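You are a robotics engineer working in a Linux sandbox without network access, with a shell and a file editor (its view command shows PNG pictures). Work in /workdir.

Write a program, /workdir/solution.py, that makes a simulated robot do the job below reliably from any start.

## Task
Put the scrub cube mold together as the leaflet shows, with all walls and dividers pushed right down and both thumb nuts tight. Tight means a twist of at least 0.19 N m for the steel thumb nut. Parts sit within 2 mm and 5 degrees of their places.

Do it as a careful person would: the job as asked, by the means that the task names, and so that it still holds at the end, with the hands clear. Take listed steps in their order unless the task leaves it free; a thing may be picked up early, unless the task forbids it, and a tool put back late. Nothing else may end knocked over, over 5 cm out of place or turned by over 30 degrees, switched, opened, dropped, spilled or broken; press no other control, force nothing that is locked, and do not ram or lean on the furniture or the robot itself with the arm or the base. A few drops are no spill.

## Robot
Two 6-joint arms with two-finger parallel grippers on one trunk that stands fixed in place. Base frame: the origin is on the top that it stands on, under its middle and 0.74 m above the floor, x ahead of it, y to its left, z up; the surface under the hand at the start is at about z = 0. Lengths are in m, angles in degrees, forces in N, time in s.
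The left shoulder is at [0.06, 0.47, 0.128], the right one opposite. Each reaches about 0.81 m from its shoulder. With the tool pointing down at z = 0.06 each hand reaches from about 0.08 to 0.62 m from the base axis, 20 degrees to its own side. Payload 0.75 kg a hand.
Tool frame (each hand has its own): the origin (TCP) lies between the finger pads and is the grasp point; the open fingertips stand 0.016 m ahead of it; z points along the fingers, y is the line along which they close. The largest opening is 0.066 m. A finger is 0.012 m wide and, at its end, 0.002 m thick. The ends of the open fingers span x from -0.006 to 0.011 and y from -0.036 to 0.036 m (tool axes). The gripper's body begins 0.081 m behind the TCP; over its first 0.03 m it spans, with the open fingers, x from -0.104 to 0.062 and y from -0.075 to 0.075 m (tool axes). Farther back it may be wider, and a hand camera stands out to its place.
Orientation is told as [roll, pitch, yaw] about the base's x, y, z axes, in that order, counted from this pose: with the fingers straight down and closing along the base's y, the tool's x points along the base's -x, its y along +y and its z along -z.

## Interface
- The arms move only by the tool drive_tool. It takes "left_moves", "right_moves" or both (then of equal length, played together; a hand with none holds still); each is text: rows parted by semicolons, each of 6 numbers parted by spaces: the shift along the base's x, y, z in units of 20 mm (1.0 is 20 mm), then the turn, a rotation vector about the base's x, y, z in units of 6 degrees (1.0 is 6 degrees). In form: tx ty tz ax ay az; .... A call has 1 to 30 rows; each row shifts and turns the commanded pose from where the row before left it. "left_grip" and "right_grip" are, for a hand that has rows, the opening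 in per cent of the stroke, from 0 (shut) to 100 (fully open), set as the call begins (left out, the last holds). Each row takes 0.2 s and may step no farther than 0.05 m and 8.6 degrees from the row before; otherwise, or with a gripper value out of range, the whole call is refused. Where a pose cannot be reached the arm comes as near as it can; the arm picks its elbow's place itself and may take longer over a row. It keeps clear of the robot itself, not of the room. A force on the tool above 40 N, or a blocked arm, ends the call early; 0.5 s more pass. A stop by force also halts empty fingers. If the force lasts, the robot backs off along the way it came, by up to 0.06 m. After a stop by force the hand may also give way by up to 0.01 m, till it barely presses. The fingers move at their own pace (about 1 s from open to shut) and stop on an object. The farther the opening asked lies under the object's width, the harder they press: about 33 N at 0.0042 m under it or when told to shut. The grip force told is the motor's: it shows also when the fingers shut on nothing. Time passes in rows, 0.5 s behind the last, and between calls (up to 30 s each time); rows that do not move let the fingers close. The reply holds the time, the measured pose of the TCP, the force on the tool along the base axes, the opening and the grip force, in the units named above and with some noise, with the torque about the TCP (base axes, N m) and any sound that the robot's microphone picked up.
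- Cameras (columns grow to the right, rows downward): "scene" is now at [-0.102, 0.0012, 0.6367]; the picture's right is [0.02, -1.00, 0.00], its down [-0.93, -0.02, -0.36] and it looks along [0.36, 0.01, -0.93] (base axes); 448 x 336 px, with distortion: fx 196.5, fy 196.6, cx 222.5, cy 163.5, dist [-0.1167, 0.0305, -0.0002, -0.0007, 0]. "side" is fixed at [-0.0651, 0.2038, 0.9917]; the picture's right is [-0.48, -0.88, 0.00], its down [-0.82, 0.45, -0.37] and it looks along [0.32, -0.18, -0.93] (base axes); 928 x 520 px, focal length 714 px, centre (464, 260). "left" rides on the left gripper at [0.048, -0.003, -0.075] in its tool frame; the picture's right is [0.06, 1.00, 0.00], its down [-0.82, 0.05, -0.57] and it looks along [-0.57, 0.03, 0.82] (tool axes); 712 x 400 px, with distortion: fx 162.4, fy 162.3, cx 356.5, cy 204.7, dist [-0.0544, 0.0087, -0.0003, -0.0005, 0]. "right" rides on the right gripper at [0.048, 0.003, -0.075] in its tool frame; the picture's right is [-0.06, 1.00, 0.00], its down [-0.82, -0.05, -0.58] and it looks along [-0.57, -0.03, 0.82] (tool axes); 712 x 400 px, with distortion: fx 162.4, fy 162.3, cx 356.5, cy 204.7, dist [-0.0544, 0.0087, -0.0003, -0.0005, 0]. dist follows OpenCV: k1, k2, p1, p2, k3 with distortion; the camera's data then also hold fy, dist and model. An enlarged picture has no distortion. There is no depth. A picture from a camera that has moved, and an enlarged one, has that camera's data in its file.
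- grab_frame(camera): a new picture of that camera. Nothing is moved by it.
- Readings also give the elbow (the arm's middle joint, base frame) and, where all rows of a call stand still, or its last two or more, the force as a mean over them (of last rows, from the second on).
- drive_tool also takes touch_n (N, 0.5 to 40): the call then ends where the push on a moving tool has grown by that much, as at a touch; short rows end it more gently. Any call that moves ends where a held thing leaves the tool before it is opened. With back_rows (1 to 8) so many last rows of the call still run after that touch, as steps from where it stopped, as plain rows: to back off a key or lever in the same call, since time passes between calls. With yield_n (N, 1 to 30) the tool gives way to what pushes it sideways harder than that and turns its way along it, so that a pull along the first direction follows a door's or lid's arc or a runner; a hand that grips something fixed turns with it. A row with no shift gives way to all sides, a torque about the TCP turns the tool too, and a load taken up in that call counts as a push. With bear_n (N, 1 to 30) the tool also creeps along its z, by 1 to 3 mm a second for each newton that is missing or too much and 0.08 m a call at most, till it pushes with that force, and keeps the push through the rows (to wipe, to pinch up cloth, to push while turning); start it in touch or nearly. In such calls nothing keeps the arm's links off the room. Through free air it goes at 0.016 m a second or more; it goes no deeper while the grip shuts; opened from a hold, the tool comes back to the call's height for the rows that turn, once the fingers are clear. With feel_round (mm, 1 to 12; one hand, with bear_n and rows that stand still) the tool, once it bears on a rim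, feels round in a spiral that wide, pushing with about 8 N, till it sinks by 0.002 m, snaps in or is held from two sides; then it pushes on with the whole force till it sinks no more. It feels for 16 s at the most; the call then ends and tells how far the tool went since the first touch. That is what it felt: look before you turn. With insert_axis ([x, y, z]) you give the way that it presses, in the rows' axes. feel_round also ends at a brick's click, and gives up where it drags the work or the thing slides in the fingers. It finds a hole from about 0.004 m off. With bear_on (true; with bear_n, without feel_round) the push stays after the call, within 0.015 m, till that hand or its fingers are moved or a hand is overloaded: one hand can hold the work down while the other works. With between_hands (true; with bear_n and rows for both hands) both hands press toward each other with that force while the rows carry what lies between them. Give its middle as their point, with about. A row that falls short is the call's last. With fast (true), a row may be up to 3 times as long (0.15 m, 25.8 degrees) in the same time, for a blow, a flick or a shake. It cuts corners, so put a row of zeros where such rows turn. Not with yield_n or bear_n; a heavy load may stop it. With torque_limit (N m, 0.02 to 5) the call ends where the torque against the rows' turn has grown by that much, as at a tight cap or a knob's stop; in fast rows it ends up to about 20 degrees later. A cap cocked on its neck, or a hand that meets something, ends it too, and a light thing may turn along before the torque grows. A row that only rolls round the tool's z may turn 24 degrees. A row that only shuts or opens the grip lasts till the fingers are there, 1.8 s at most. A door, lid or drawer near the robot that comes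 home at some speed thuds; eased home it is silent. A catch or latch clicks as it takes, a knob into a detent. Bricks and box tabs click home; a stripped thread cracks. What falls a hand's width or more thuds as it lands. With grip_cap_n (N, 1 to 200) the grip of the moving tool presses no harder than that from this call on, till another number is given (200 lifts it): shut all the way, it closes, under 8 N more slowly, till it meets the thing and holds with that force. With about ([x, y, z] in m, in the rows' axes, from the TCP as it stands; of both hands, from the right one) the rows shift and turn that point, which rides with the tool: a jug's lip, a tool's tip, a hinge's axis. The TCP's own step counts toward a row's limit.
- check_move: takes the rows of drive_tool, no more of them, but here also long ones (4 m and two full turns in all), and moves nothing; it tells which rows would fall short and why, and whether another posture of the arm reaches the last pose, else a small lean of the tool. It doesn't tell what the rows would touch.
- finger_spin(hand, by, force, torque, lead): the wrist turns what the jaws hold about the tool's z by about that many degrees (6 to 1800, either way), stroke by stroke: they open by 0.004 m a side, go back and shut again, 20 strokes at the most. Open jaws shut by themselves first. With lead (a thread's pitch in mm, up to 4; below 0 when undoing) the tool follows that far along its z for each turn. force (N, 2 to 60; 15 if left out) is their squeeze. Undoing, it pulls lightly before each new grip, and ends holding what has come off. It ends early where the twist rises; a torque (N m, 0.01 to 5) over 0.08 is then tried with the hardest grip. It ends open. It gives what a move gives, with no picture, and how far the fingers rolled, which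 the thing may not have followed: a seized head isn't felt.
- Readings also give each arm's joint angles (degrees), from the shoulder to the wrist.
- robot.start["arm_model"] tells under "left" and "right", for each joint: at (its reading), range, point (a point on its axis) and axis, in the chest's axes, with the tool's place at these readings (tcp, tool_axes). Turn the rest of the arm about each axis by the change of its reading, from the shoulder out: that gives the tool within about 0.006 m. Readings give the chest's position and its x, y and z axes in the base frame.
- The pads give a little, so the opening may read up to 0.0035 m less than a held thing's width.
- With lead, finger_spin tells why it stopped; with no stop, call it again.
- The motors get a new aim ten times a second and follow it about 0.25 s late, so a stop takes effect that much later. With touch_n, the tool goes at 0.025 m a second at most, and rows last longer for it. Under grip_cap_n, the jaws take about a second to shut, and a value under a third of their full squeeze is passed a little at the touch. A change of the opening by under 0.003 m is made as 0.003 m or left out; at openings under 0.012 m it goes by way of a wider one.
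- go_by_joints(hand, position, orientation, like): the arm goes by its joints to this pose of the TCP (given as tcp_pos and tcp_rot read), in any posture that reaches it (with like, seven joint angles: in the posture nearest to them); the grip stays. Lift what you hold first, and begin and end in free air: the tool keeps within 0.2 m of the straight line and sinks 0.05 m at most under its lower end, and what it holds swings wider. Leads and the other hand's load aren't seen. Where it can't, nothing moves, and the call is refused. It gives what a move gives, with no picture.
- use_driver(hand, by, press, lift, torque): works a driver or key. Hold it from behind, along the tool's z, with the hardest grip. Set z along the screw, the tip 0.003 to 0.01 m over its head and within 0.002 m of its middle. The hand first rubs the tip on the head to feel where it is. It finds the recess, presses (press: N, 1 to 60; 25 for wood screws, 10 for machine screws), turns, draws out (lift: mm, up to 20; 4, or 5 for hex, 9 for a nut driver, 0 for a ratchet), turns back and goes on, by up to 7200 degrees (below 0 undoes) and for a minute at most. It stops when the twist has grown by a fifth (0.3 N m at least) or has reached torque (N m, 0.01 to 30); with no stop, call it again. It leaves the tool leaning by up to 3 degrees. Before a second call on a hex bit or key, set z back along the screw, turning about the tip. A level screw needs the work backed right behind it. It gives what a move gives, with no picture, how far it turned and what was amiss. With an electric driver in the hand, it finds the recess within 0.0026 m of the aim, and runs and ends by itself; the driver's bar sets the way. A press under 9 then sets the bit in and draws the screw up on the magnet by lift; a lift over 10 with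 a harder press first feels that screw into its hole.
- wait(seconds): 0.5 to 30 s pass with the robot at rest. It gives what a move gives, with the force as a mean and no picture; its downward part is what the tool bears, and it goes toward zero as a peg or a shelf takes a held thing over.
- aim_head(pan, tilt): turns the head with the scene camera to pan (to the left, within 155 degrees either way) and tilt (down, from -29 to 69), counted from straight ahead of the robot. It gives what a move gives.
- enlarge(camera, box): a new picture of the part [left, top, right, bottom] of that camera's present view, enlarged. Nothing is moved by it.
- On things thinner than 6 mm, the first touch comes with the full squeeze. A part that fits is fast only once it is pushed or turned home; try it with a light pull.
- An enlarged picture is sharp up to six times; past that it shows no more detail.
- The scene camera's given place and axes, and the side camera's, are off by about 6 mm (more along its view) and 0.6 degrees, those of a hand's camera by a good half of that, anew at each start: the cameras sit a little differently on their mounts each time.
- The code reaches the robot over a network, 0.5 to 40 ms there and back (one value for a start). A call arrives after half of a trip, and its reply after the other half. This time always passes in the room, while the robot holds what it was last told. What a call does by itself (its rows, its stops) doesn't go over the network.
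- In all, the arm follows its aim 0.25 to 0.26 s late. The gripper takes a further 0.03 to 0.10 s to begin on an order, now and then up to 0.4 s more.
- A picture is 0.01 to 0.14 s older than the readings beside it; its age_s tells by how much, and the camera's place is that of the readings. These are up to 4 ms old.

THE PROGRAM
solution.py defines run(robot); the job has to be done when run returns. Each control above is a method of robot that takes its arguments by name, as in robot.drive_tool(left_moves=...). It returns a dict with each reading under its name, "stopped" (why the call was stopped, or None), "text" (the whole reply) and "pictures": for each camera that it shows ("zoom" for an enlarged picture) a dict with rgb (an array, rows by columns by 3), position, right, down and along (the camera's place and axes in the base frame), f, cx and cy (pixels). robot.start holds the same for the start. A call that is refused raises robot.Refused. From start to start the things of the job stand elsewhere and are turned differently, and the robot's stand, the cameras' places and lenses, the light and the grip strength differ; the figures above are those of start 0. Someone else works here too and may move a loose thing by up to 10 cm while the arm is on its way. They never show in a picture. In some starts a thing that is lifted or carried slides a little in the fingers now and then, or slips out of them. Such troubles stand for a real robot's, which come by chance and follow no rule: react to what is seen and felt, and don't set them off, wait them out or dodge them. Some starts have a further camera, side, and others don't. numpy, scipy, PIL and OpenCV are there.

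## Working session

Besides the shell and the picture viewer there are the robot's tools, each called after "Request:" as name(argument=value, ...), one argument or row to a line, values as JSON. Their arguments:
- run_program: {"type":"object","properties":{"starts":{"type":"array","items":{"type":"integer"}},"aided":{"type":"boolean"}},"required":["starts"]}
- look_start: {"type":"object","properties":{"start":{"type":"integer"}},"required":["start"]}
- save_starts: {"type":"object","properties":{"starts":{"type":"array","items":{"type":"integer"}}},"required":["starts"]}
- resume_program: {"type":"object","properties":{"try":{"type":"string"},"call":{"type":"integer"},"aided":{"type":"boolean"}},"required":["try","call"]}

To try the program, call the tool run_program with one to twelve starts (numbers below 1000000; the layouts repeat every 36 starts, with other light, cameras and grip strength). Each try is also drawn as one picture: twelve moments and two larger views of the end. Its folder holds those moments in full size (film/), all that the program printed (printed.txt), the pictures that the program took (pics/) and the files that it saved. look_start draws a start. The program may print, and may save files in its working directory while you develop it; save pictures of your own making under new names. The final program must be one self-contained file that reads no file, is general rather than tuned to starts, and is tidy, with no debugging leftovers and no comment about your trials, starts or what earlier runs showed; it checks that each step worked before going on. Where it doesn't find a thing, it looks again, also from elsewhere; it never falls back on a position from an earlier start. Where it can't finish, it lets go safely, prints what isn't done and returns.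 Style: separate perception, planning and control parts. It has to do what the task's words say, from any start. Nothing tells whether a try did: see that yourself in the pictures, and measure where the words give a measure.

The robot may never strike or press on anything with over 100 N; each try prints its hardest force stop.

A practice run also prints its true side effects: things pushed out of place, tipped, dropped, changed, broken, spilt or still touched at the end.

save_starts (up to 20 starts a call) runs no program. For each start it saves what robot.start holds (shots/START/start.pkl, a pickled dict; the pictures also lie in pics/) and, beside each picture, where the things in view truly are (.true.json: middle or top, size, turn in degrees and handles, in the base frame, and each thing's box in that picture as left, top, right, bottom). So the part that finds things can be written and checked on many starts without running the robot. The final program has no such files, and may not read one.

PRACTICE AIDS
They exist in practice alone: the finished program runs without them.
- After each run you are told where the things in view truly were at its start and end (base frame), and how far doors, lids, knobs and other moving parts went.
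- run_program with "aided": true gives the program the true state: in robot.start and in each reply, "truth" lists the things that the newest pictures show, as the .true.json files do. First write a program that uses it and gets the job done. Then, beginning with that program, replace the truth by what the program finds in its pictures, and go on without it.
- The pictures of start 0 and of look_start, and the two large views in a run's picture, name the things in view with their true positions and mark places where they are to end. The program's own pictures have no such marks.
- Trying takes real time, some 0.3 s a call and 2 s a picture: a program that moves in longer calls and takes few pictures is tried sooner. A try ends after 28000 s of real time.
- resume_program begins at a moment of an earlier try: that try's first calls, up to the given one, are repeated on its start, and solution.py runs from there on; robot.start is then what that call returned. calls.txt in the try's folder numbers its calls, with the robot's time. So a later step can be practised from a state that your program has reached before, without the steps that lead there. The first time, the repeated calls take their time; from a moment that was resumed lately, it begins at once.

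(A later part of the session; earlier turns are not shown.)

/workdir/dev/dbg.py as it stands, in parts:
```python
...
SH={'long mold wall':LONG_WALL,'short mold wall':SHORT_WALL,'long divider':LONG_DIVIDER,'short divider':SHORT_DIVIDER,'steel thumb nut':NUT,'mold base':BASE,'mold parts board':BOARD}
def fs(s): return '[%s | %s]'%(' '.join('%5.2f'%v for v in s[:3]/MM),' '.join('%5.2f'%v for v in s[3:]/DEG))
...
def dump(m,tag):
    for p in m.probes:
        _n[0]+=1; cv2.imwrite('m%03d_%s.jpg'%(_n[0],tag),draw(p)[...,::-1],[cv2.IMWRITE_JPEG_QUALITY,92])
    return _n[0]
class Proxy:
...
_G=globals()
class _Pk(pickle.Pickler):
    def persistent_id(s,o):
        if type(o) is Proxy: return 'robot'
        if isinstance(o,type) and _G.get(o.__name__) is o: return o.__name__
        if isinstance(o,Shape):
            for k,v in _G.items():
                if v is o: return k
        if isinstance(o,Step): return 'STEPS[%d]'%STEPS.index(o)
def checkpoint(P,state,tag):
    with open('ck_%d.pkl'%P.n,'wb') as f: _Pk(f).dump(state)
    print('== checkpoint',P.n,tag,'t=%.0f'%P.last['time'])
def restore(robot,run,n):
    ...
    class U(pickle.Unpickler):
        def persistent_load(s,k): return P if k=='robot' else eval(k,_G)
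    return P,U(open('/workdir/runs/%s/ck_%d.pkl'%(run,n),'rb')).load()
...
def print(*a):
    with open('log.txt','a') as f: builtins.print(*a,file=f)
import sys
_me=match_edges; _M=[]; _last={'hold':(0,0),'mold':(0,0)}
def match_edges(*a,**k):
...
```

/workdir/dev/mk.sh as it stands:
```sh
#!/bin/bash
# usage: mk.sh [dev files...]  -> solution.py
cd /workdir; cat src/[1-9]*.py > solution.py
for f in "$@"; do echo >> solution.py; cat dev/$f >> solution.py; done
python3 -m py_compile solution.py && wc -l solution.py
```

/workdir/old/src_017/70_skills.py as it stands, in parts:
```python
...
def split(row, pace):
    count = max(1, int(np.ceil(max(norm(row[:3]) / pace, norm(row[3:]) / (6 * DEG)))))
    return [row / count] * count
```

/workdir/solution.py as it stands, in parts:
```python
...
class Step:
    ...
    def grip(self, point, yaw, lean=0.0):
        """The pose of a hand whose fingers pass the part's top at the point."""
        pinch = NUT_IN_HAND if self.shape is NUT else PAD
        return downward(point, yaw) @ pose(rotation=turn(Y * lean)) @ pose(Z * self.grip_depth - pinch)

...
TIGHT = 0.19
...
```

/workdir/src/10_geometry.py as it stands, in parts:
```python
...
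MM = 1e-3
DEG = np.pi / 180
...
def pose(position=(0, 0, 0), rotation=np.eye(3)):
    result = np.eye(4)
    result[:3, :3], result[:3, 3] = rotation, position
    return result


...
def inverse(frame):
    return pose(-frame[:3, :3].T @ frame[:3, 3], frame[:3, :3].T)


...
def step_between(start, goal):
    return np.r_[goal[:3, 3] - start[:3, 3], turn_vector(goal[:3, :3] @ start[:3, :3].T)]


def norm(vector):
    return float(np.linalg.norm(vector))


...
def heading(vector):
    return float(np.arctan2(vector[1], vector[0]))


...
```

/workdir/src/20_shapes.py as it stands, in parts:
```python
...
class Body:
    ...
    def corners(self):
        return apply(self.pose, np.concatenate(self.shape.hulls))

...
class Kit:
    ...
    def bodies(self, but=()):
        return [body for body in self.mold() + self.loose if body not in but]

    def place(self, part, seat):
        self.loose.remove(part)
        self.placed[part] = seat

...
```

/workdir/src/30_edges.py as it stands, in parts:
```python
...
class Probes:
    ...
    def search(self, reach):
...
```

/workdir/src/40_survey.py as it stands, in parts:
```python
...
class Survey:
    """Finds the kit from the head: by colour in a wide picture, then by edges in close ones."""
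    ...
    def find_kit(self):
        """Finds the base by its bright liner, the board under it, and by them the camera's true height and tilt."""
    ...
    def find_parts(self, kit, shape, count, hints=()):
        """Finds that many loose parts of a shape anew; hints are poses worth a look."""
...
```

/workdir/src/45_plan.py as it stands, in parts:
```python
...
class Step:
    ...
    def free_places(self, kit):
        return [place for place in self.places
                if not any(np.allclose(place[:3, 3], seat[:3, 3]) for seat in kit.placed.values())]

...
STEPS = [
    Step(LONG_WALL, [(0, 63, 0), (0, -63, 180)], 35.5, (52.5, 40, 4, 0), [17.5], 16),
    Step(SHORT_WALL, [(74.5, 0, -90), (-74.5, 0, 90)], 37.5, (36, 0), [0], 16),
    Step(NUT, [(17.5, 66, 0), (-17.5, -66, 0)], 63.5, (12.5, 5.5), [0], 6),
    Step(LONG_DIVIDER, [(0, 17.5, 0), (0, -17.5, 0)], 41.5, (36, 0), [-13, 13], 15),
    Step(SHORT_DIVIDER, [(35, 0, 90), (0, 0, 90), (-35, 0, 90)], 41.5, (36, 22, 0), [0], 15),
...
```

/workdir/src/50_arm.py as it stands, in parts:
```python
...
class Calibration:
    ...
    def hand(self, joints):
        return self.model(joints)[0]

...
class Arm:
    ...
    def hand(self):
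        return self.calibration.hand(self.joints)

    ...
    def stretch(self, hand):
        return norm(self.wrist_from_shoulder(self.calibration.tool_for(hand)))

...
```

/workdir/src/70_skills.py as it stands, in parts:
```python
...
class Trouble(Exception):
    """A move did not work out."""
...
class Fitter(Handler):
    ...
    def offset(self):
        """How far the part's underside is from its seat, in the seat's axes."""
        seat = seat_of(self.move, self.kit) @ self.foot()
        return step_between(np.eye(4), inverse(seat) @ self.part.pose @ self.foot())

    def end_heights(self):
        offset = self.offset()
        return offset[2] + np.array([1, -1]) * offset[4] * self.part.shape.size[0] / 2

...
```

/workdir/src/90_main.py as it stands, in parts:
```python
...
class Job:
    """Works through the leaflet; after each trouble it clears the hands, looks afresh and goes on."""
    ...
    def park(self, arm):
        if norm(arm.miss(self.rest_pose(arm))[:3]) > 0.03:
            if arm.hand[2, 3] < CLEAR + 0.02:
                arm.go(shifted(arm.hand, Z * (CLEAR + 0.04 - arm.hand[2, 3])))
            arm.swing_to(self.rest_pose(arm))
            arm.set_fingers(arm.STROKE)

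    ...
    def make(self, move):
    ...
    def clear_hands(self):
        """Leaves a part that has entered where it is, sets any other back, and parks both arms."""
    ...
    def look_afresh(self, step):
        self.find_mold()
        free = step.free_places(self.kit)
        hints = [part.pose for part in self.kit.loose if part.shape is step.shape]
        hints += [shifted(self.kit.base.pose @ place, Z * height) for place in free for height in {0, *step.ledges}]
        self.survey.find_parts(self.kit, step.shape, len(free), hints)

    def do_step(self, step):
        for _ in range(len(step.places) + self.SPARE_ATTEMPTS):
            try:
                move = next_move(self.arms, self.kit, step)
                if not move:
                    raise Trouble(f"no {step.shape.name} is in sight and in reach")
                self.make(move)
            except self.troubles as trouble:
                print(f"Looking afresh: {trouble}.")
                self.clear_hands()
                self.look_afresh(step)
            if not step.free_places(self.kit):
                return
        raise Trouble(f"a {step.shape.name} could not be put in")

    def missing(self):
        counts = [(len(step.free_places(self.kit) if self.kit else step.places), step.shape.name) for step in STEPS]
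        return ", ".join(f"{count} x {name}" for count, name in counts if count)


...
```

```bash
cd /workdir; python3 - <<'E'
p='src/90_main.py'; s=open(p).read()
a=s.index('    def do_step('); b=s.index('    def missing(')
s=s[:a]+'''    def do_step(self, step):
        attempts = len(step.places) + self.SPARE_ATTEMPTS
        while step.free_places(self.kit):
            attempts -= 1
            if attempts < 0:
                raise Trouble(f"a {step.shape.name} could not be put in")
            try:
                move = next_move(self.arms, self.kit, step)
                if not move:
                    raise Trouble(f"no {step.shape.name} is in sight and in reach")
                self.make(move)
            except self.troubles as trouble:
                print(f"Looking afresh: {trouble}.")
                self.clear_hands()
                self.look_afresh(step)

'''+s[b:]
open(p,'w').write(s)
p='dev/dbg.py'; s=open(p).read()
s=s[:s.index('import sys\n')]
s=s.replace("        if isinstance(o,Step)","        if isinstance(o,type) and o.__name__=='Refused': return 'Refused'\n        if isinstance(o,Step)")
s=s.replace("return P if k=='robot' else eval(k,_G)","return P if k=='robot' else robot.Refused if k=='Refused' else eval(k,_G)")
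s+='''import sys,os,traceback
_me=match_edges; _M=[]; _last={'hold':(0,0),'mold':(0,0)}; JOB=None
def match_edges(*a,**k):
    m=_me(*a,**k); _M.append((m,m.bodies[0].pose)); del _M[:-40]; return m
def _watch(tag):
    f=_G['measure_'+tag]
    def g(*a,**k):
        _M.clear(); ok=f(*a,**k); m=max(_M,key=lambda x:x[0].support)[0]; c=_last[tag+'n']=_last.get(tag+'n',0)+1
        d=step_between(_M[0][1],m.bodies[0].pose); big=norm(d[:3])>.002 or norm(d[3:])>1.5*DEG
        _last[tag]=(dump(m,tag) if (tag=='part' or m.support<0.85 or big or c%6==0) else 0,m.support); _last[tag+'v']=len(m.probes)
        if not ok or big or m.support<0.8: print('  #%d'%_last[tag][0],tag,'' if ok else 'FAILED',fs(d),' '.join('%.2f'%x[0].support for x in _M),m.count)
        return ok
    _G['measure_'+tag]=g
for _t in ('hold','mold','part'): _watch(_t)
def _wrap(cls,name,before=None,after=None):
    f=getattr(cls,name)
    def g(s,*a,**k):
        if before: before(s,*a)
        r=f(s,*a,**k)
        if after: after(s,r)
        return r
    setattr(cls,name,g)
_iow=is_other_way_round
def is_other_way_round(*a):
    _M.clear(); r=_iow(*a); print('  way',r,' '.join('%.2f'%x[0].support for x in _M)); return r
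def _true(P,part):
    T=[t for t in P.truth or [] if SH.get(t['name']) is part.shape]
    if not T: return ''
    t=min(T,key=lambda t:norm(t['centre']-part.centre)); z=part.corners()[:,2]
    return 'T %s %s'%(((t['centre']-part.centre)/MM).round(1),((t['foot_top_z']-np.r_[z.min(),z.max()])/MM).round(1))+' foot %.0f'%(t['foot_top_z'][0]/MM)
def _say(s,r):
    a=s.arm; fr=sys._getframe(2); L=fr.f_locals
    print('   ',fr.f_code.co_name[:4],L.get('stalls',' '),fs(s.offset()),'c%d'%a.robot.n,'F%.0f,%.0f,%.1f'%tuple(a.force),'#%d %.2f'%_last['hold'],'v%d'%_last.get('holdv',0),'#%d %.2f'%_last['mold'],_true(s.arm.robot,s.part))
def _base(s): return 'base %s %.1f'%(s.kit.base.centre/MM,heading(s.kit.base.pose[:3,0])/DEG)
def _where(p): return '%s yaw %.0f roll %.0f pitch %.0f'%((p.centre/MM).round(),heading(p.pose[:3,0])/DEG,np.arctan2(-p.pose[2,1],p.pose[2,2])/DEG,np.arcsin(p.pose[2,0])/DEG)
def _move(j,mv):
    print('MOVE',mv.step.shape.name,mv.arm.side,((j.kit.base.pose@mv.seat)[:2,3]/MM).round(),'from',_where(mv.part),'OFFER' if mv.offer else '','cost %.1f'%mv.cost,'lean %.0f'%np.degrees(np.arcsin(mv.grip[2,0])))
_nm=next_move
def next_move(arms,kit,step):
    if JOB: checkpoint(arms[0].robot,JOB,step.shape.name)
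    return _nm(arms,kit,step)
_EX=[]
_wrap(Survey,'examine',after=lambda s,r:_EX.append(r))
_fp=Survey.find_parts
def _fp2(s,kit,shape,count,*a):
    _EX.clear(); n=s.robot.n; _fp(s,kit,shape,count,*a); print('SURVEY',shape.name,count,'c%d..%d'%(n,s.robot.n),'rest',' '.join('%.2f'%v for v in sorted((m.support for m in _EX if m.found not in kit.loose),reverse=True)[:5]))
    for m in _EX:
        if m.found in kit.loose: print('  FOUND #%d %.2f'%(dump(m,'survey'),m.support),_where(m.found),_true(s.robot,m.found))
    if a or sum(p.shape is shape for p in kit.loose)<count: print('  TRUE',[(t['centre'],t['yaw'],t['tilt']) for t in s.robot.truth or [] if SH.get(t['name']) is shape])
Survey.find_parts=_fp2
_wrap(Job,'make',before=_move)
_wrap(Job,'look_afresh',before=lambda j,st:checkpoint(j.survey.robot,j,'afresh'))
_wrap(Job,'clear_hands',before=lambda j:checkpoint(j.survey.robot,j,'clear'))
_wrap(Job,'hand_over',before=lambda j,*a:checkpoint(j.survey.robot,j,'handover'),after=lambda j,r:print('  handed'))
_wrap(Job,'calibrate',after=lambda j,r:print('CAL',[(len(a.calibration.sightings),fs(step_between(a.told_mount,a.mount))) for a in j.arms]))
_wrap(Fitter,'look',after=_say)
_wrap(Fitter,'lower',before=lambda s:(print('  hold',fs(step_between(inverse(s.move.grip),s.arm.hold)),'w',s.arm.opening,'stretch %.3f'%s.arm.stretch(s.arm.hand),np.degrees(s.arm.joints).round()),checkpoint(s.arm.robot,JOB,'lower')),after=lambda s,r:print('  lowered t=%.0f'%s.arm.robot.last['time']))
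_wrap(NutFitter,'fasten',before=lambda s:checkpoint(s.arm.robot,JOB,'tighten'),after=lambda s,r:print('  TIGHT',s.arm.torque,_base(s)))
_wrap(NutFitter,'nut_height',after=lambda s,r:print('      hand',(s.arm.hand[:3,3]-s.part.centre)/MM,s.arm.hand[:2,2]/DEG,_base(s)))
def _placed(kit,part,seat):
    if JOB and JOB.handlers: s=JOB.handlers[0]; print('  SEATED #%d %.2f'%_last['part'],'v%d'%_last['partv'],fs(s.offset()),s.end_heights()/MM,_true(s.arm.robot,part))
_wrap(Kit,'place',before=_placed)
def finish(job):
    try:
        for step in STEPS: job.do_step(step)
        print('DONE t=%.0f'%job.survey.robot.last['time'])
    except job.troubles as e: print('NOT DONE',e,job.missing())
    for a in job.arms: job.park(a)
def run(robot):
    try: run1(robot)
    except Exception: print('CRASH',traceback.format_exc()); raise
'''
open(p,'w').write(s)
E
cat > dev/e16.py <<'E'
def run1(robot):
    global JOB
    P=Proxy(robot); j=Job(P); print(os.getcwd())
    for a in j.arms: j.park(a)
    j.kit=kit=j.survey.find_kit(); print('KIT',_base(j),j.survey.aim,j.survey.board_colour,[t['centre'] for t in P.truth if t['name']=='mold base'],'board',(kit.board.centre-kit.base.centre)/MM)
    for step in STEPS: j.survey.find_parts(kit,step.shape,len(step.places))
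    checkpoint(P,j,'surveyed'); pickle.dump(P.truth,open('truth.pkl','wb'))
    for step in STEPS:
        while step.free_places(kit):
            t=time.process_time(); mv=next_move(j.arms,kit,step)
            if not mv: print('NOMOVE',step.shape.name); return
            _move(j,mv); kit.place(mv.part,mv.seat); mv.part.pose=kit.base.pose@mv.seat; print('   %.1fs'%(time.process_time()-t))
E
dev/mk.sh dbg.py e16.py
```

```text
1982 solution.py
```

Request:
run_program(
  starts=[41,42,43,47,54,58,59,62,66,67,69,70],
  aided=true,
)

```text
start 41: the program ran to its end; ended at 16 s after 35 calls; force stops 0; side effects: none; picture: runs/023_start41/film.png
truly, at the start (base frame, m): long mold wall middle [0.432, 0.307, 0.029], turned -90.0 degrees; short mold wall middle [0.324, 0.292, 0.027], turned -99.0 degrees; long divider middle [0.391, -0.15, 0.031], turned -90.0 degrees; long mold wall middle [0.37, 0.307, 0.029], turned -90.0 degrees; short mold wall middle [0.163, 0.326, 0.023], turned -166.0 degrees; long divider middle [0.436, -0.15, 0.031], turned -90.0 degrees; short divider middle [0.258, -0.15, 0.031], turned -90.0 degrees; short divider middle [0.303, -0.15, 0.031], turned -90.0 degrees; short divider middle [0.346, -0.15, 0.031], turned -90.0 degrees; steel thumb nut middle [0.427, 0.023, 0.017], turned 21.0 degrees; steel thumb nut middle [0.433, 0.088, 0.017], turned -124.0 degrees; mold base middle [0.307, 0.075, 0.043], turned -90.0 degrees; mold parts board middle [0.337, 0.075, 0.011], turned -90.0 degrees; mold leaflet middle [0.581, 0.092, 0.133], turned -91.0 degrees
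truly, at the end (base frame, m): long mold wall middle [0.432, 0.307, 0.029], turned -90.0 degrees; short mold wall middle [0.324, 0.292, 0.027], turned -99.0 degrees; long divider middle [0.391, -0.15, 0.031], turned -90.0 degrees; long mold wall middle [0.37, 0.307, 0.029], turned -90.0 degrees; short mold wall middle [0.163, 0.326, 0.023], turned -166.0 degrees; long divider middle [0.436, -0.15, 0.031], turned -90.0 degrees; short divider middle [0.258, -0.15, 0.031], turned -90.0 degrees; short divider middle [0.303, -0.15, 0.031], turned -90.0 degrees; short divider middle [0.346, -0.15, 0.031], turned -90.0 degrees; steel thumb nut middle [0.427, 0.023, 0.017], turned 21.0 degrees; steel thumb nut middle [0.433, 0.088, 0.017], turned -124.0 degrees

start 42: the program ran to its end; ended at 15 s after 35 calls; force stops 0; side effects: none; picture: runs/023_start42/film.png
truly, at the start (base frame, m): long mold wall middle [0.432, 0.307, 0.029], turned -90.0 degrees; short mold wall middle [0.307, 0.297, 0.027], turned -94.0 degrees; long divider middle [0.391, -0.15, 0.031], turned -90.0 degrees; long mold wall middle [0.37, 0.307, 0.029], turned -90.0 degrees; short mold wall middle [0.176, 0.373, 0.024], turned 29.0 degrees; long divider middle [0.436, -0.15, 0.031], turned -90.0 degrees; short divider middle [0.258, -0.15, 0.031], turned -90.0 degrees; short divider middle [0.303, -0.15, 0.031], turned -90.0 degrees; short divider middle [0.346, -0.15, 0.031], turned -90.0 degrees; steel thumb nut middle [0.434, 0.04, 0.017], turned 0.0 degrees; steel thumb nut middle [0.434, 0.11, 0.017], turned 0.0 degrees; mold base middle [0.307, 0.075, 0.043], turned -90.0 degrees; mold parts board middle [0.337, 0.075, 0.011], turned -90.0 degrees;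 mold leaflet middle [0.575, 0.079, 0.133], turned -89.0 degrees
truly, at the end (base frame, m): long mold wall middle [0.432, 0.307, 0.029], turned -90.0 degrees; short mold wall middle [0.307, 0.297, 0.027], turned -94.0 degrees; long divider middle [0.391, -0.15, 0.031], turned -90.0 degrees; long mold wall middle [0.37, 0.307, 0.029], turned -90.0 degrees; short mold wall middle [0.176, 0.373, 0.024], turned 29.0 degrees; long divider middle [0.436, -0.15, 0.031], turned -90.0 degrees; short divider middle [0.258, -0.15, 0.031], turned -90.0 degrees; short divider middle [0.303, -0.15, 0.031], turned -90.0 degrees; short divider middle [0.346, -0.15, 0.031], turned -90.0 degrees; steel thumb nut middle [0.434, 0.04, 0.017], turned 0.0 degrees; steel thumb nut middle [0.434, 0.11, 0.017], turned 0.0 degrees

start 43: the program ran to its end; ended at 19 s after 43 calls; force stops 0; side effects: none; picture: runs/023_start43/film.png
truly, at the start (base frame, m): long mold wall middle [0.432, 0.307, 0.029], turned -90.0 degrees; short mold wall middle [0.285, 0.286, 0.027], turned 77.0 degrees; long divider middle [0.391, -0.15, 0.031], turned -90.0 degrees; long mold wall middle [0.37, 0.307, 0.029], turned -90.0 degrees; short mold wall middle [0.18, 0.305, 0.024], turned 18.0 degrees; long divider middle [0.436, -0.15, 0.031], turned -90.0 degrees; short divider middle [0.258, -0.15, 0.031], turned -90.0 degrees; short divider middle [0.303, -0.15, 0.031], turned -90.0 degrees; short divider middle [0.346, -0.15, 0.031], turned -90.0 degrees; steel thumb nut middle [0.434, 0.04, 0.017], turned 0.0 degrees; steel thumb nut middle [0.434, 0.11, 0.017], turned 0.0 degrees; mold base middle [0.307, 0.075, 0.043], turned -90.0 degrees; mold parts board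 middle [0.337, 0.075, 0.011], turned -90.0 degrees; mold leaflet middle [0.57, 0.075, 0.133], turned -90.0 degrees
truly, at the end (base frame, m): long mold wall middle [0.432, 0.307, 0.029], turned -90.0 degrees; short mold wall middle [0.285, 0.286, 0.027], turned 77.0 degrees; long divider middle [0.391, -0.15, 0.031], turned -90.0 degrees; long mold wall middle [0.37, 0.307, 0.029], turned -90.0 degrees; short mold wall middle [0.18, 0.305, 0.024], turned 18.0 degrees; long divider middle [0.436, -0.15, 0.031], turned -90.0 degrees; short divider middle [0.258, -0.15, 0.031], turned -90.0 degrees; short divider middle [0.303, -0.15, 0.031], turned -90.0 degrees; short divider middle [0.346, -0.15, 0.031], turned -90.0 degrees; steel thumb nut middle [0.434, 0.04, 0.017], turned 0.0 degrees; steel thumb nut middle [0.434, 0.11, 0.017], turned 0.0 degrees

start 47: the program ran to its end; ended at 14 s after 35 calls; force stops 0; side effects: none; picture: runs/023_start47/film.png
truly, at the start (base frame, m): long mold wall middle [0.382, 0.307, 0.029], turned -90.0 degrees; short mold wall middle [0.257, 0.307, 0.027], turned -90.0 degrees; long divider middle [0.341, -0.15, 0.031], turned -90.0 degrees; long mold wall middle [0.32, 0.307, 0.029], turned -90.0 degrees; short mold wall middle [0.079, 0.243, 0.018], turned -104.0 degrees; long divider middle [0.386, -0.15, 0.031], turned -90.0 degrees; short divider middle [0.208, -0.15, 0.031], turned -90.0 degrees; short divider middle [0.253, -0.15, 0.031], turned -90.0 degrees; short divider middle [0.296, -0.15, 0.031], turned -90.0 degrees; steel thumb nut middle [0.384, 0.04, 0.017], turned 0.0 degrees; steel thumb nut middle [0.39, 0.163, 0.017], turned 25.0 degrees; mold leaflet middle [0.523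, 0.076, 0.133], turned -90.0 degrees; mold base middle [0.257, 0.075, 0.043], turned -90.0 degrees; mold parts board middle [0.287, 0.075, 0.011], turned -90.0 degrees
truly, at the end (base frame, m): long mold wall middle [0.382, 0.307, 0.029], turned -90.0 degrees; short mold wall middle [0.257, 0.307, 0.027], turned -90.0 degrees; long divider middle [0.341, -0.15, 0.031], turned -90.0 degrees; long mold wall middle [0.32, 0.307, 0.029], turned -90.0 degrees; short mold wall middle [0.079, 0.243, 0.018], turned -104.0 degrees; long divider middle [0.386, -0.15, 0.031], turned -90.0 degrees; short divider middle [0.208, -0.15, 0.031], turned -90.0 degrees; short divider middle [0.253, -0.15, 0.031], turned -90.0 degrees; short divider middle [0.296, -0.15, 0.031], turned -90.0 degrees; steel thumb nut middle [0.384, 0.04, 0.017], turned 0.0 degrees; steel thumb nut middle [0.39, 0.163, 0.017], turned 25.0 degrees

start 54: the program ran to its end; ended at 14 s after 35 calls; force stops 0; side effects: none; picture: runs/023_start54/film.png
truly, at the start (base frame, m): long mold wall middle [0.382, 0.307, 0.029], turned -90.0 degrees; short mold wall middle [0.25, 0.257, 0.027], turned -105.0 degrees; long divider middle [0.341, -0.15, 0.031], turned -90.0 degrees; long mold wall middle [0.32, 0.307, 0.029], turned -90.0 degrees; short mold wall middle [0.116, 0.265, 0.023], turned -37.0 degrees; long divider middle [0.386, -0.15, 0.031], turned -90.0 degrees; short divider middle [0.208, -0.15, 0.031], turned -90.0 degrees; short divider middle [0.253, -0.15, 0.031], turned -90.0 degrees; short divider middle [0.296, -0.15, 0.031], turned -90.0 degrees; steel thumb nut middle [0.37, 0.045, 0.017], turned 3.0 degrees; steel thumb nut middle [0.384,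 0.11, 0.017], turned 0.0 degrees; mold base middle [0.257, 0.075, 0.043], turned -90.0 degrees; mold leaflet middle [0.527, 0.078, 0.133], turned -89.0 degrees; mold parts board middle [0.287, 0.075, 0.011], turned -90.0 degrees
truly, at the end (base frame, m): long mold wall middle [0.382, 0.307, 0.029], turned -90.0 degrees; short mold wall middle [0.25, 0.257, 0.027], turned -105.0 degrees; long divider middle [0.341, -0.15, 0.031], turned -90.0 degrees; long mold wall middle [0.32, 0.307, 0.029], turned -90.0 degrees; short mold wall middle [0.116, 0.265, 0.023], turned -37.0 degrees; long divider middle [0.386, -0.15, 0.031], turned -90.0 degrees; short divider middle [0.208, -0.15, 0.031], turned -90.0 degrees; short divider middle [0.253, -0.15, 0.031], turned -90.0 degrees; short divider middle [0.296, -0.15, 0.031], turned -90.0 degrees; steel thumb nut middle [0.37, 0.045, 0.017], turned 3.0 degrees; steel thumb nut middle [0.384, 0.11, 0.017], turned 0.0 degrees

start 58: the program ran to its end; ended at 15 s after 35 calls; force stops 0; side effects: none; picture: runs/023_start58/film.png
truly, at the start (base frame, m): long mold wall middle [0.382, 0.307, 0.029], turned -90.0 degrees; short mold wall middle [0.28, 0.27, 0.027], turned 99.0 degrees; long divider middle [0.341, -0.15, 0.031], turned -90.0 degrees; long mold wall middle [0.32, 0.307, 0.029], turned -90.0 degrees; short mold wall middle [0.12, 0.326, 0.023], turned 146.0 degrees; long divider middle [0.386, -0.15, 0.031], turned -90.0 degrees; short divider middle [0.208, -0.15, 0.031], turned -90.0 degrees; short divider middle [0.253, -0.15, 0.031], turned -90.0 degrees; short divider middle [0.296, -0.15, 0.031], turned -90.0 degrees; steel thumb nut middle [0.384, 0.04, 0.017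], turned 0.0 degrees; steel thumb nut middle [0.384, 0.098, 0.017], turned -171.0 degrees; mold leaflet middle [0.527, 0.06, 0.133], turned -90.0 degrees; mold base middle [0.257, 0.075, 0.043], turned -90.0 degrees; mold parts board middle [0.287, 0.075, 0.011], turned -90.0 degrees
truly, at the end (base frame, m): long mold wall middle [0.382, 0.307, 0.029], turned -90.0 degrees; short mold wall middle [0.28, 0.27, 0.027], turned 99.0 degrees; long divider middle [0.341, -0.15, 0.031], turned -90.0 degrees; long mold wall middle [0.32, 0.307, 0.029], turned -90.0 degrees; short mold wall middle [0.12, 0.326, 0.023], turned 146.0 degrees; long divider middle [0.386, -0.15, 0.031], turned -90.0 degrees; short divider middle [0.208, -0.15, 0.031], turned -90.0 degrees; short divider middle [0.253, -0.15, 0.031], turned -90.0 degrees; short divider middle [0.296, -0.15, 0.031], turned -90.0 degrees; steel thumb nut middle [0.384, 0.04, 0.017], turned 0.0 degrees; steel thumb nut middle [0.384, 0.098, 0.017], turned -171.0 degrees

start 59: the program ran to its end; ended at 15 s after 41 calls; force stops 0; side effects: none; picture: runs/023_start59/film.png
truly, at the start (base frame, m): long mold wall middle [0.382, 0.307, 0.029], turned -90.0 degrees; short mold wall middle [0.278, 0.283, 0.027], turned -81.0 degrees; long divider middle [0.341, -0.15, 0.031], turned -90.0 degrees; long mold wall middle [0.32, 0.307, 0.029], turned -90.0 degrees; short mold wall middle [0.12, 0.328, 0.011], turned -122.0 degrees; long divider middle [0.386, -0.15, 0.031], turned -90.0 degrees; short divider middle [0.208, -0.15, 0.031], turned -90.0 degrees; short divider middle [0.253, -0.15, 0.031], turned -90.0 degrees; short divider middle [0.296, -0.15, 0.031], turned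 -90.0 degrees; steel thumb nut middle [0.384, 0.04, 0.017], turned 0.0 degrees; steel thumb nut middle [0.394, 0.155, 0.017], turned 72.0 degrees; mold leaflet middle [0.52, 0.075, 0.133], turned -90.0 degrees; mold base middle [0.257, 0.075, 0.043], turned -90.0 degrees; mold parts board middle [0.287, 0.075, 0.011], turned -90.0 degrees
truly, at the end (base frame, m): long mold wall middle [0.382, 0.307, 0.029], turned -90.0 degrees; short mold wall middle [0.278, 0.283, 0.027], turned -81.0 degrees; long divider middle [0.341, -0.15, 0.031], turned -90.0 degrees; long mold wall middle [0.32, 0.307, 0.029], turned -90.0 degrees; short mold wall middle [0.12, 0.328, 0.011], turned -122.0 degrees; long divider middle [0.386, -0.15, 0.031], turned -90.0 degrees; short divider middle [0.208, -0.15, 0.031], turned -90.0 degrees; short divider middle [0.253, -0.15, 0.031], turned -90.0 degrees; short divider middle [0.296, -0.15, 0.031], turned -90.0 degrees; steel thumb nut middle [0.384, 0.04, 0.017], turned 0.0 degrees; steel thumb nut middle [0.394, 0.155, 0.017], turned 72.0 degrees

start 62: the program ran to its end; ended at 14 s after 35 calls; force stops 0; side effects: none; picture: runs/023_start62/film.png
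truly, at the start (base frame, m): long mold wall middle [0.432, 0.357, 0.029], turned -90.0 degrees; short mold wall middle [0.307, 0.357, 0.027], turned -90.0 degrees; long divider middle [0.391, -0.1, 0.031], turned -90.0 degrees; long mold wall middle [0.37, 0.357, 0.029], turned -90.0 degrees; short mold wall middle [0.221, 0.442, 0.027], turned -119.0 degrees; long divider middle [0.436, -0.1, 0.031], turned -90.0 degrees; short divider middle [0.258, -0.1, 0.031], turned -90.0 degrees; short divider middle [0.303, -0.1, 0.031], turned -90.0 degrees; short divider middle [0.346, -0.1, 0.031], turned -90.0 degrees; steel thumb nut middle [0.434, 0.09, 0.017], turned 0.0 degrees; steel thumb nut middle [0.429, 0.151, 0.017], turned -99.0 degrees; mold base middle [0.307, 0.125, 0.043], turned -90.0 degrees; mold parts board middle [0.337, 0.125, 0.011], turned -90.0 degrees; mold leaflet middle [0.57, 0.125, 0.133], turned -90.0 degrees
truly, at the end (base frame, m): long mold wall middle [0.432, 0.357, 0.029], turned -90.0 degrees; short mold wall middle [0.307, 0.357, 0.027], turned -90.0 degrees; long divider middle [0.391, -0.1, 0.031], turned -90.0 degrees; long mold wall middle [0.37, 0.357, 0.029], turned -90.0 degrees; short mold wall middle [0.221, 0.442, 0.027], turned -119.0 degrees; long divider middle [0.436, -0.1, 0.031], turned -90.0 degrees; short divider middle [0.258, -0.1, 0.031], turned -90.0 degrees; short divider middle [0.303, -0.1, 0.031], turned -90.0 degrees; short divider middle [0.346, -0.1, 0.031], turned -90.0 degrees; steel thumb nut middle [0.434, 0.09, 0.017], turned 0.0 degrees; steel thumb nut middle [0.429, 0.151, 0.017], turned -99.0 degrees

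start 66: the program ran to its end; ended at 14 s after 35 calls; force stops 0; side effects: none; picture: runs/023_start66/film.png
truly, at the start (base frame, m): long mold wall middle [0.432, 0.357, 0.029], turned -90.0 degrees; short mold wall middle [0.307, 0.357, 0.027], turned -90.0 degrees; long divider middle [0.391, -0.1, 0.031], turned -90.0 degrees; long mold wall middle [0.37, 0.357, 0.029], turned -90.0 degrees; short mold wall middle [0.214, 0.436, 0.027], turned 48.0 degrees; long divider middle [0.436, -0.1, 0.031], turned -90.0 degrees; short divider middle [0.258, -0.1, 0.031], turned -90.0 degrees; short divider middle [0.303, -0.1, 0.031], turned -90.0 degrees; short divider middle [0.346, -0.1, 0.031], turned -90.0 degrees; steel thumb nut middle [0.434, 0.09, 0.017], turned 0.0 degrees; steel thumb nut middle [0.434, 0.16, 0.017], turned 0.0 degrees; mold base middle [0.307, 0.125, 0.043], turned -90.0 degrees; mold parts board middle [0.337, 0.125, 0.011], turned -90.0 degrees; mold leaflet middle [0.578, 0.112, 0.133], turned -89.0 degrees
truly, at the end (base frame, m): long mold wall middle [0.432, 0.357, 0.029], turned -90.0 degrees; short mold wall middle [0.307, 0.357, 0.027], turned -90.0 degrees; long divider middle [0.391, -0.1, 0.031], turned -90.0 degrees; long mold wall middle [0.37, 0.357, 0.029], turned -90.0 degrees; short mold wall middle [0.214, 0.436, 0.027], turned 48.0 degrees; long divider middle [0.436, -0.1, 0.031], turned -90.0 degrees; short divider middle [0.258, -0.1, 0.031], turned -90.0 degrees; short divider middle [0.303, -0.1, 0.031], turned -90.0 degrees; short divider middle [0.346, -0.1, 0.031], turned -90.0 degrees; steel thumb nut middle [0.434, 0.09, 0.017], turned 0.0 degrees; steel thumb nut middle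 [0.434, 0.16, 0.017], turned 0.0 degrees

start 67: the program ran to its end; ended at 14 s after 35 calls; force stops 0; side effects: none; picture: runs/023_start67/film.png
truly, at the start (base frame, m): long mold wall middle [0.432, 0.357, 0.029], turned -90.0 degrees; short mold wall middle [0.307, 0.357, 0.027], turned -90.0 degrees; long divider middle [0.391, -0.1, 0.031], turned -90.0 degrees; long mold wall middle [0.37, 0.357, 0.029], turned -90.0 degrees; short mold wall middle [0.211, 0.436, 0.027], turned 38.0 degrees; long divider middle [0.436, -0.1, 0.031], turned -90.0 degrees; short divider middle [0.258, -0.1, 0.031], turned -90.0 degrees; short divider middle [0.303, -0.1, 0.031], turned -90.0 degrees; short divider middle [0.346, -0.1, 0.031], turned -90.0 degrees; steel thumb nut middle [0.434, 0.09, 0.017], turned 0.0 degrees; steel thumb nut middle [0.434, 0.16, 0.017], turned 0.0 degrees; mold base middle [0.307, 0.125, 0.043], turned -90.0 degrees; mold parts board middle [0.337, 0.125, 0.011], turned -90.0 degrees; mold leaflet middle [0.579, 0.124, 0.133], turned -89.0 degrees
truly, at the end (base frame, m): long mold wall middle [0.432, 0.357, 0.029], turned -90.0 degrees; short mold wall middle [0.307, 0.357, 0.027], turned -90.0 degrees; long divider middle [0.391, -0.1, 0.031], turned -90.0 degrees; long mold wall middle [0.37, 0.357, 0.029], turned -90.0 degrees; short mold wall middle [0.211, 0.436, 0.027], turned 38.0 degrees; long divider middle [0.436, -0.1, 0.031], turned -90.0 degrees; short divider middle [0.258, -0.1, 0.031], turned -90.0 degrees; short divider middle [0.303, -0.1, 0.031], turned -90.0 degrees; short divider middle [0.346, -0.1, 0.031], turned -90.0 degrees; steel thumb nut middle [0.434, 0.09, 0.017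], turned 0.0 degrees; steel thumb nut middle [0.434, 0.16, 0.017], turned 0.0 degrees

start 69: the program ran to its end; ended at 15 s after 35 calls; force stops 0; side effects: none; picture: runs/023_start69/film.png
truly, at the start (base frame, m): long mold wall middle [0.432, 0.307, 0.029], turned -90.0 degrees; short mold wall middle [0.307, 0.307, 0.027], turned -90.0 degrees; long divider middle [0.391, -0.15, 0.031], turned -90.0 degrees; long mold wall middle [0.37, 0.307, 0.029], turned -90.0 degrees; short mold wall middle [0.183, 0.377, 0.006], turned 90.0 degrees; long divider middle [0.436, -0.15, 0.031], turned -90.0 degrees; short divider middle [0.258, -0.15, 0.031], turned -90.0 degrees; short divider middle [0.303, -0.15, 0.031], turned -90.0 degrees; short divider middle [0.346, -0.15, 0.031], turned -90.0 degrees; steel thumb nut middle [0.425, 0.043, 0.017], turned 88.0 degrees; steel thumb nut middle [0.434, 0.11, 0.017], turned 0.0 degrees; mold base middle [0.307, 0.075, 0.043], turned -90.0 degrees; mold parts board middle [0.337, 0.075, 0.011], turned -90.0 degrees; mold leaflet middle [0.57, 0.075, 0.133], turned -90.0 degrees
truly, at the end (base frame, m): long mold wall middle [0.432, 0.307, 0.029], turned -90.0 degrees; short mold wall middle [0.307, 0.307, 0.027], turned -90.0 degrees; long divider middle [0.391, -0.15, 0.031], turned -90.0 degrees; long mold wall middle [0.37, 0.307, 0.029], turned -90.0 degrees; short mold wall middle [0.183, 0.377, 0.006], turned 90.0 degrees; long divider middle [0.436, -0.15, 0.031], turned -90.0 degrees; short divider middle [0.258, -0.15, 0.031], turned -90.0 degrees; short divider middle [0.303, -0.15, 0.031], turned -90.0 degrees; short divider middle [0.346, -0.15, 0.031], turned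 -90.0 degrees; steel thumb nut middle [0.425, 0.043, 0.017], turned 88.0 degrees; steel thumb nut middle [0.434, 0.11, 0.017], turned 0.0 degrees

start 70: the program ran to its end; ended at 15 s after 35 calls; force stops 0; side effects: none; picture: runs/023_start70/film.png
truly, at the start (base frame, m): long mold wall middle [0.382, 0.307, 0.029], turned -90.0 degrees; short mold wall middle [0.257, 0.307, 0.027], turned -90.0 degrees; long divider middle [0.341, -0.15, 0.031], turned -90.0 degrees; long mold wall middle [0.32, 0.307, 0.029], turned -90.0 degrees; short mold wall middle [0.119, 0.283, 0.006], turned -73.0 degrees; long divider middle [0.386, -0.15, 0.031], turned -90.0 degrees; short divider middle [0.208, -0.15, 0.031], turned -90.0 degrees; short divider middle [0.253, -0.15, 0.031], turned -90.0 degrees; short divider middle [0.296, -0.15, 0.031], turned -90.0 degrees; steel thumb nut middle [0.391, 0.065, 0.017], turned -153.0 degrees; steel thumb nut middle [0.384, 0.11, 0.017], turned 0.0 degrees; mold leaflet middle [0.524, 0.075, 0.133], turned -89.0 degrees; mold base middle [0.257, 0.075, 0.043], turned -90.0 degrees; mold parts board middle [0.287, 0.075, 0.011], turned -90.0 degrees
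truly, at the end (base frame, m): long mold wall middle [0.382, 0.307, 0.029], turned -90.0 degrees; short mold wall middle [0.257, 0.307, 0.027], turned -90.0 degrees; long divider middle [0.341, -0.15, 0.031], turned -90.0 degrees; long mold wall middle [0.32, 0.307, 0.029], turned -90.0 degrees; short mold wall middle [0.119, 0.283, 0.006], turned -73.0 degrees; long divider middle [0.386, -0.15, 0.031], turned -90.0 degrees; short divider middle [0.208, -0.15, 0.031], turned -90.0 degrees; short divider middle [0.253, -0.15, 0.031], turned -90.0 degrees; short divider middle [0.296, -0.15, 0.031], turned -90.0 degrees; steel thumb nut middle [0.391, 0.065, 0.017], turned -153.0 degrees; steel thumb nut middle [0.384, 0.11, 0.017], turned 0.0 degrees
```

```bash
cd /workdir; cat > dev/sv.py <<'E'
import sys,glob,re,numpy as np
for f in sorted(glob.glob('/workdir/runs/%s_*/log.txt'%sys.argv[1]),key=lambda f:int(f.split('start')[1].split('/')[0])):
    L=open(f).read().split('== check')[0].split('\n'); o=[]; E=[]; S=[]
    for l in L:
        if l.startswith('SURVEY'): w=l.split(); S.append([w[1][0]+w[2][0],[],l.split('rest')[1].split()[:3]])
        if l.startswith('  FOUND'):
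            S[-1][1].append(l.split()[2]); m=re.search(r'T \[(.*?)\]',l)
            if m: E.append([float(v) for v in m.group(1).split()])
            r=re.search(r'roll (\S+) pitch (\S+)',l)
            if abs(float(r.group(1)))>3 or abs(float(r.group(2)))>2: o.append(l[8:].split(' T ')[0])
    E=np.array(E); E-=np.median(E,0)
    print(f.split('/')[3][9:],len(E),'maxerr %.1f'%np.abs(E).max(),' '.join('%s %s'%(s[0],min(s[1],default='-')) for s in S),o)
E
python3 dev/sv.py 023; head -3 runs/023_start43/log.txt; grep -h "MOVE" runs/023_*/log.txt | awk '{for(i=1;i<=NF;i++) if($i=="cost" && $(i+1)>4) print}' | sort | cut -c1-140; grep -h "OFFER\|NOMOVE" runs/023_*/log.txt;  grep SURV runs/023_start43/log.txt; grep -h "^   [0-9.]*s" runs/023_start59/log.txt | xargs
```

```text
41 11 maxerr 1.1 lw 0.91 sw 0.97 tn 0.95 ld 0.90 sd 0.87 ['#3 0.98 [155. 334.  23.] yaw -165 roll -1 pitch -5']
42 11 maxerr 2.6 lw 0.89 sw 0.96 tn 0.95 ld 0.89 sd 0.86 ['#4 0.96 [162. 380.  23.] yaw 30 roll 3 pitch 6']
43 11 maxerr 2.1 lw 0.86 sw 0.99 tn 0.95 ld 0.90 sd 0.89 ['#4 0.99 [175. 298.  22.] yaw 18 roll 2 pitch 7']
47 11 maxerr 1.7 lw 0.94 sw 0.98 tn 0.93 ld 0.90 sd 0.87 []
54 11 maxerr 2.4 lw 0.88 sw 0.97 tn 0.94 ld 0.87 sd 0.82 ['#4 1.00 [104. 270.  23.] yaw -36 roll -4 pitch 5']
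58 11 maxerr 0.9 lw 0.89 sw 0.98 tn 0.93 ld 0.91 sd 0.90 ['#3 1.00 [124. 328.  23.] yaw 146 roll 4 pitch -5']
59 11 maxerr 8.9 lw 0.91 sw 0.68 tn 0.97 ld 0.90 sd 0.83 ['#4 0.68 [131. 322.   4.] yaw 58 roll 4 pitch -12']
62 11 maxerr 1.5 lw 0.91 sw 0.96 tn 0.92 ld 0.92 sd 0.86 []
66 11 maxerr 0.7 lw 0.91 sw 0.97 tn 0.94 ld 0.90 sd 0.85 []
67 11 maxerr 1.2 lw 0.90 sw 0.97 tn 0.94 ld 0.90 sd 0.85 []
69 11 maxerr 1.6 lw 0.86 sw 0.93 tn 0.93 ld 0.90 sd 0.87 ['#3 0.93 [184. 374.   6.] yaw -90 roll 90 pitch -0']
70 11 maxerr 1.8 lw 0.93 sw 0.98 tn 0.94 ld 0.89 sd 0.88 ['#3 0.98 [111. 285.   6.] yaw 107 roll -90 pitch 0']
/workdir/runs/023_start43
KIT base [306.34  63.63   9.  ] 90.0 (45, 66) [230.95 206.14 159.85] [] board [29.44  0.13  0.  ]
SURVEY long wall 2 c14..21 rest 0.67 0.54
MOVE long divider left [320. 132.] from [385. -93.  31.] yaw 90 roll 2 pitch -0  cost 4.9 lean 25
MOVE long divider left [331. 128.] from [397. -97.  31.] yaw 90 roll 2 pitch -0  cost 5.8 lean 30
MOVE long divider left [333. 131.] from [398. -94.  31.] yaw 90 roll 2 pitch -0  cost 5.7 lean 30
MOVE long divider right [285. 132.] from [430. -94.  31.] yaw 90 roll 2 pitch -0  cost 5.1 lean 30
MOVE long divider right [296. 128.] from [443. -97.  31.] yaw 90 roll 2 pitch -0  cost 5.2 lean 30
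MOVE long divider right [298. 131.] from [444. -94.  31.] yaw 90 roll 2 pitch -0  cost 5.4 lean 30
MOVE short divider left [247.  80.] from [ 245. -145.   31.] yaw 90 roll -2 pitch 0  cost 4.9 lean 25
MOVE short divider left [249.  75.] from [ 243. -150.   31.] yaw 90 roll -2 pitch -0  cost 5.2 lean 30
MOVE short divider left [249. 110.] from [ 198. -150.   31.] yaw 90 roll -2 pitch 0  cost 4.2 lean 25
MOVE short divider left [256.  76.] from [ 251. -149.   31.] yaw 90 roll -2 pitch -0  cost 5.3 lean 30
MOVE short divider left [256. 111.] from [ 205. -149.   31.] yaw 90 roll -2 pitch 0  cost 4.2 lean 25
MOVE short divider left [257. 108.] from [ 210. -153.   31.] yaw 91 roll -2 pitch -0  cost 4.7 lean 25
MOVE short divider left [261. 112.] from [ 212. -149.   31.] yaw 90 roll -2 pitch -0  cost 4.4 lean 25
MOVE short divider left [262.  77.] from [ 258. -149.   31.] yaw 90 roll -2 pitch -0  cost 5.4 lean 30
MOVE short divider left [295.  82.] from [ 293. -144.   31.] yaw 90 roll -2 pitch 0  cost 6.5 lean 30
MOVE short divider left [295. 117.] from [ 248. -144.   31.] yaw 90 roll -2 pitch -0  cost 4.9 lean 25
MOVE short divider left [300.  82.] from [ 296. -143.   31.] yaw 90 roll -2 pitch 0  cost 6.6 lean 30
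MOVE short divider left [300. 117.] from [ 251. -143.   31.] yaw 90 roll -2 pitch -0  cost 4.9 lean 25
MOVE short divider left [306.  99.] from [ 251. -158.   31.] yaw 90 roll -2 pitch -0  cost 6.1 lean 30
MOVE short divider left [307. 107.] from [ 257. -153.   31.] yaw 90 roll -2 pitch 0  cost 5.8 lean 30
MOVE short divider left [314. 163.] from [352. -97.  31.] yaw 90 roll 3 pitch -0  cost 4.2 lean 25
MOVE short divider left [315. 166.] from [353. -94.  31.] yaw 90 roll 2 pitch -0  cost 4.1 lean 25
MOVE short divider right [257.  73.] from [ 298. -152.   31.] yaw 90 roll 2 pitch -0  cost 5.3 lean 20
MOVE short divider right [306.  64.] from [ 339. -159.   31.] yaw 90 roll 3 pitch -0  cost 6.1 lean 25
MOVE short divider right [307.  72.] from [ 302. -154.   31.] yaw 90 roll -2 pitch 0  cost 7.8 lean 25
MOVE short wall left [257. 147.] from [131. 322.   4.] yaw 58 roll 4 pitch -12  cost 19.9 lean 30
MOVE short wall left [296.   7.] from [162. 380.  23.] yaw 30 roll 3 pitch 6  cost 48.1 lean 30
MOVE short wall left [300. 157.] from [155. 334.  23.] yaw -165 roll -1 pitch -5  cost 15.6 lean 30
MOVE short wall left [303. 206.] from [217. 450.  27.] yaw -119 roll 0 pitch -0  cost 14.7 lean 30
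MOVE short wall left [314.  54.] from [221. 440.  27.] yaw 48 roll 0 pitch 0  cost 7.2 lean 30
MOVE short wall right [248.   1.] from [111. 285.   6.] yaw 107 roll -90 pitch 0 OFFER cost 6.3 lean 0
MOVE short wall right [307.  -3.] from [184. 374.   6.] yaw -90 roll 90 pitch -0 OFFER cost 6.9 lean 0
MOVE short wall right [307.  -3.] from [184. 374.   6.] yaw -90 roll 90 pitch -0 OFFER cost 6.9 lean 0
MOVE short wall right [248.   1.] from [111. 285.   6.] yaw 107 roll -90 pitch 0 OFFER cost 6.3 lean 0
SURVEY long wall 2 c14..21 rest 0.67 0.54
SURVEY short wall 2 c21..26 rest 0.52 0.52
SURVEY thumb nut 2 c26..31 rest 0.53 0.26
SURVEY long divider 2 c31..36 rest 0.69 0.60
SURVEY short divider 3 c36..43 rest 0.42 0.41 0.31
0.2s 0.1s 0.3s 0.1s 1.0s 0.4s 0.6s 0.3s 0.6s 0.3s 0.2s
```

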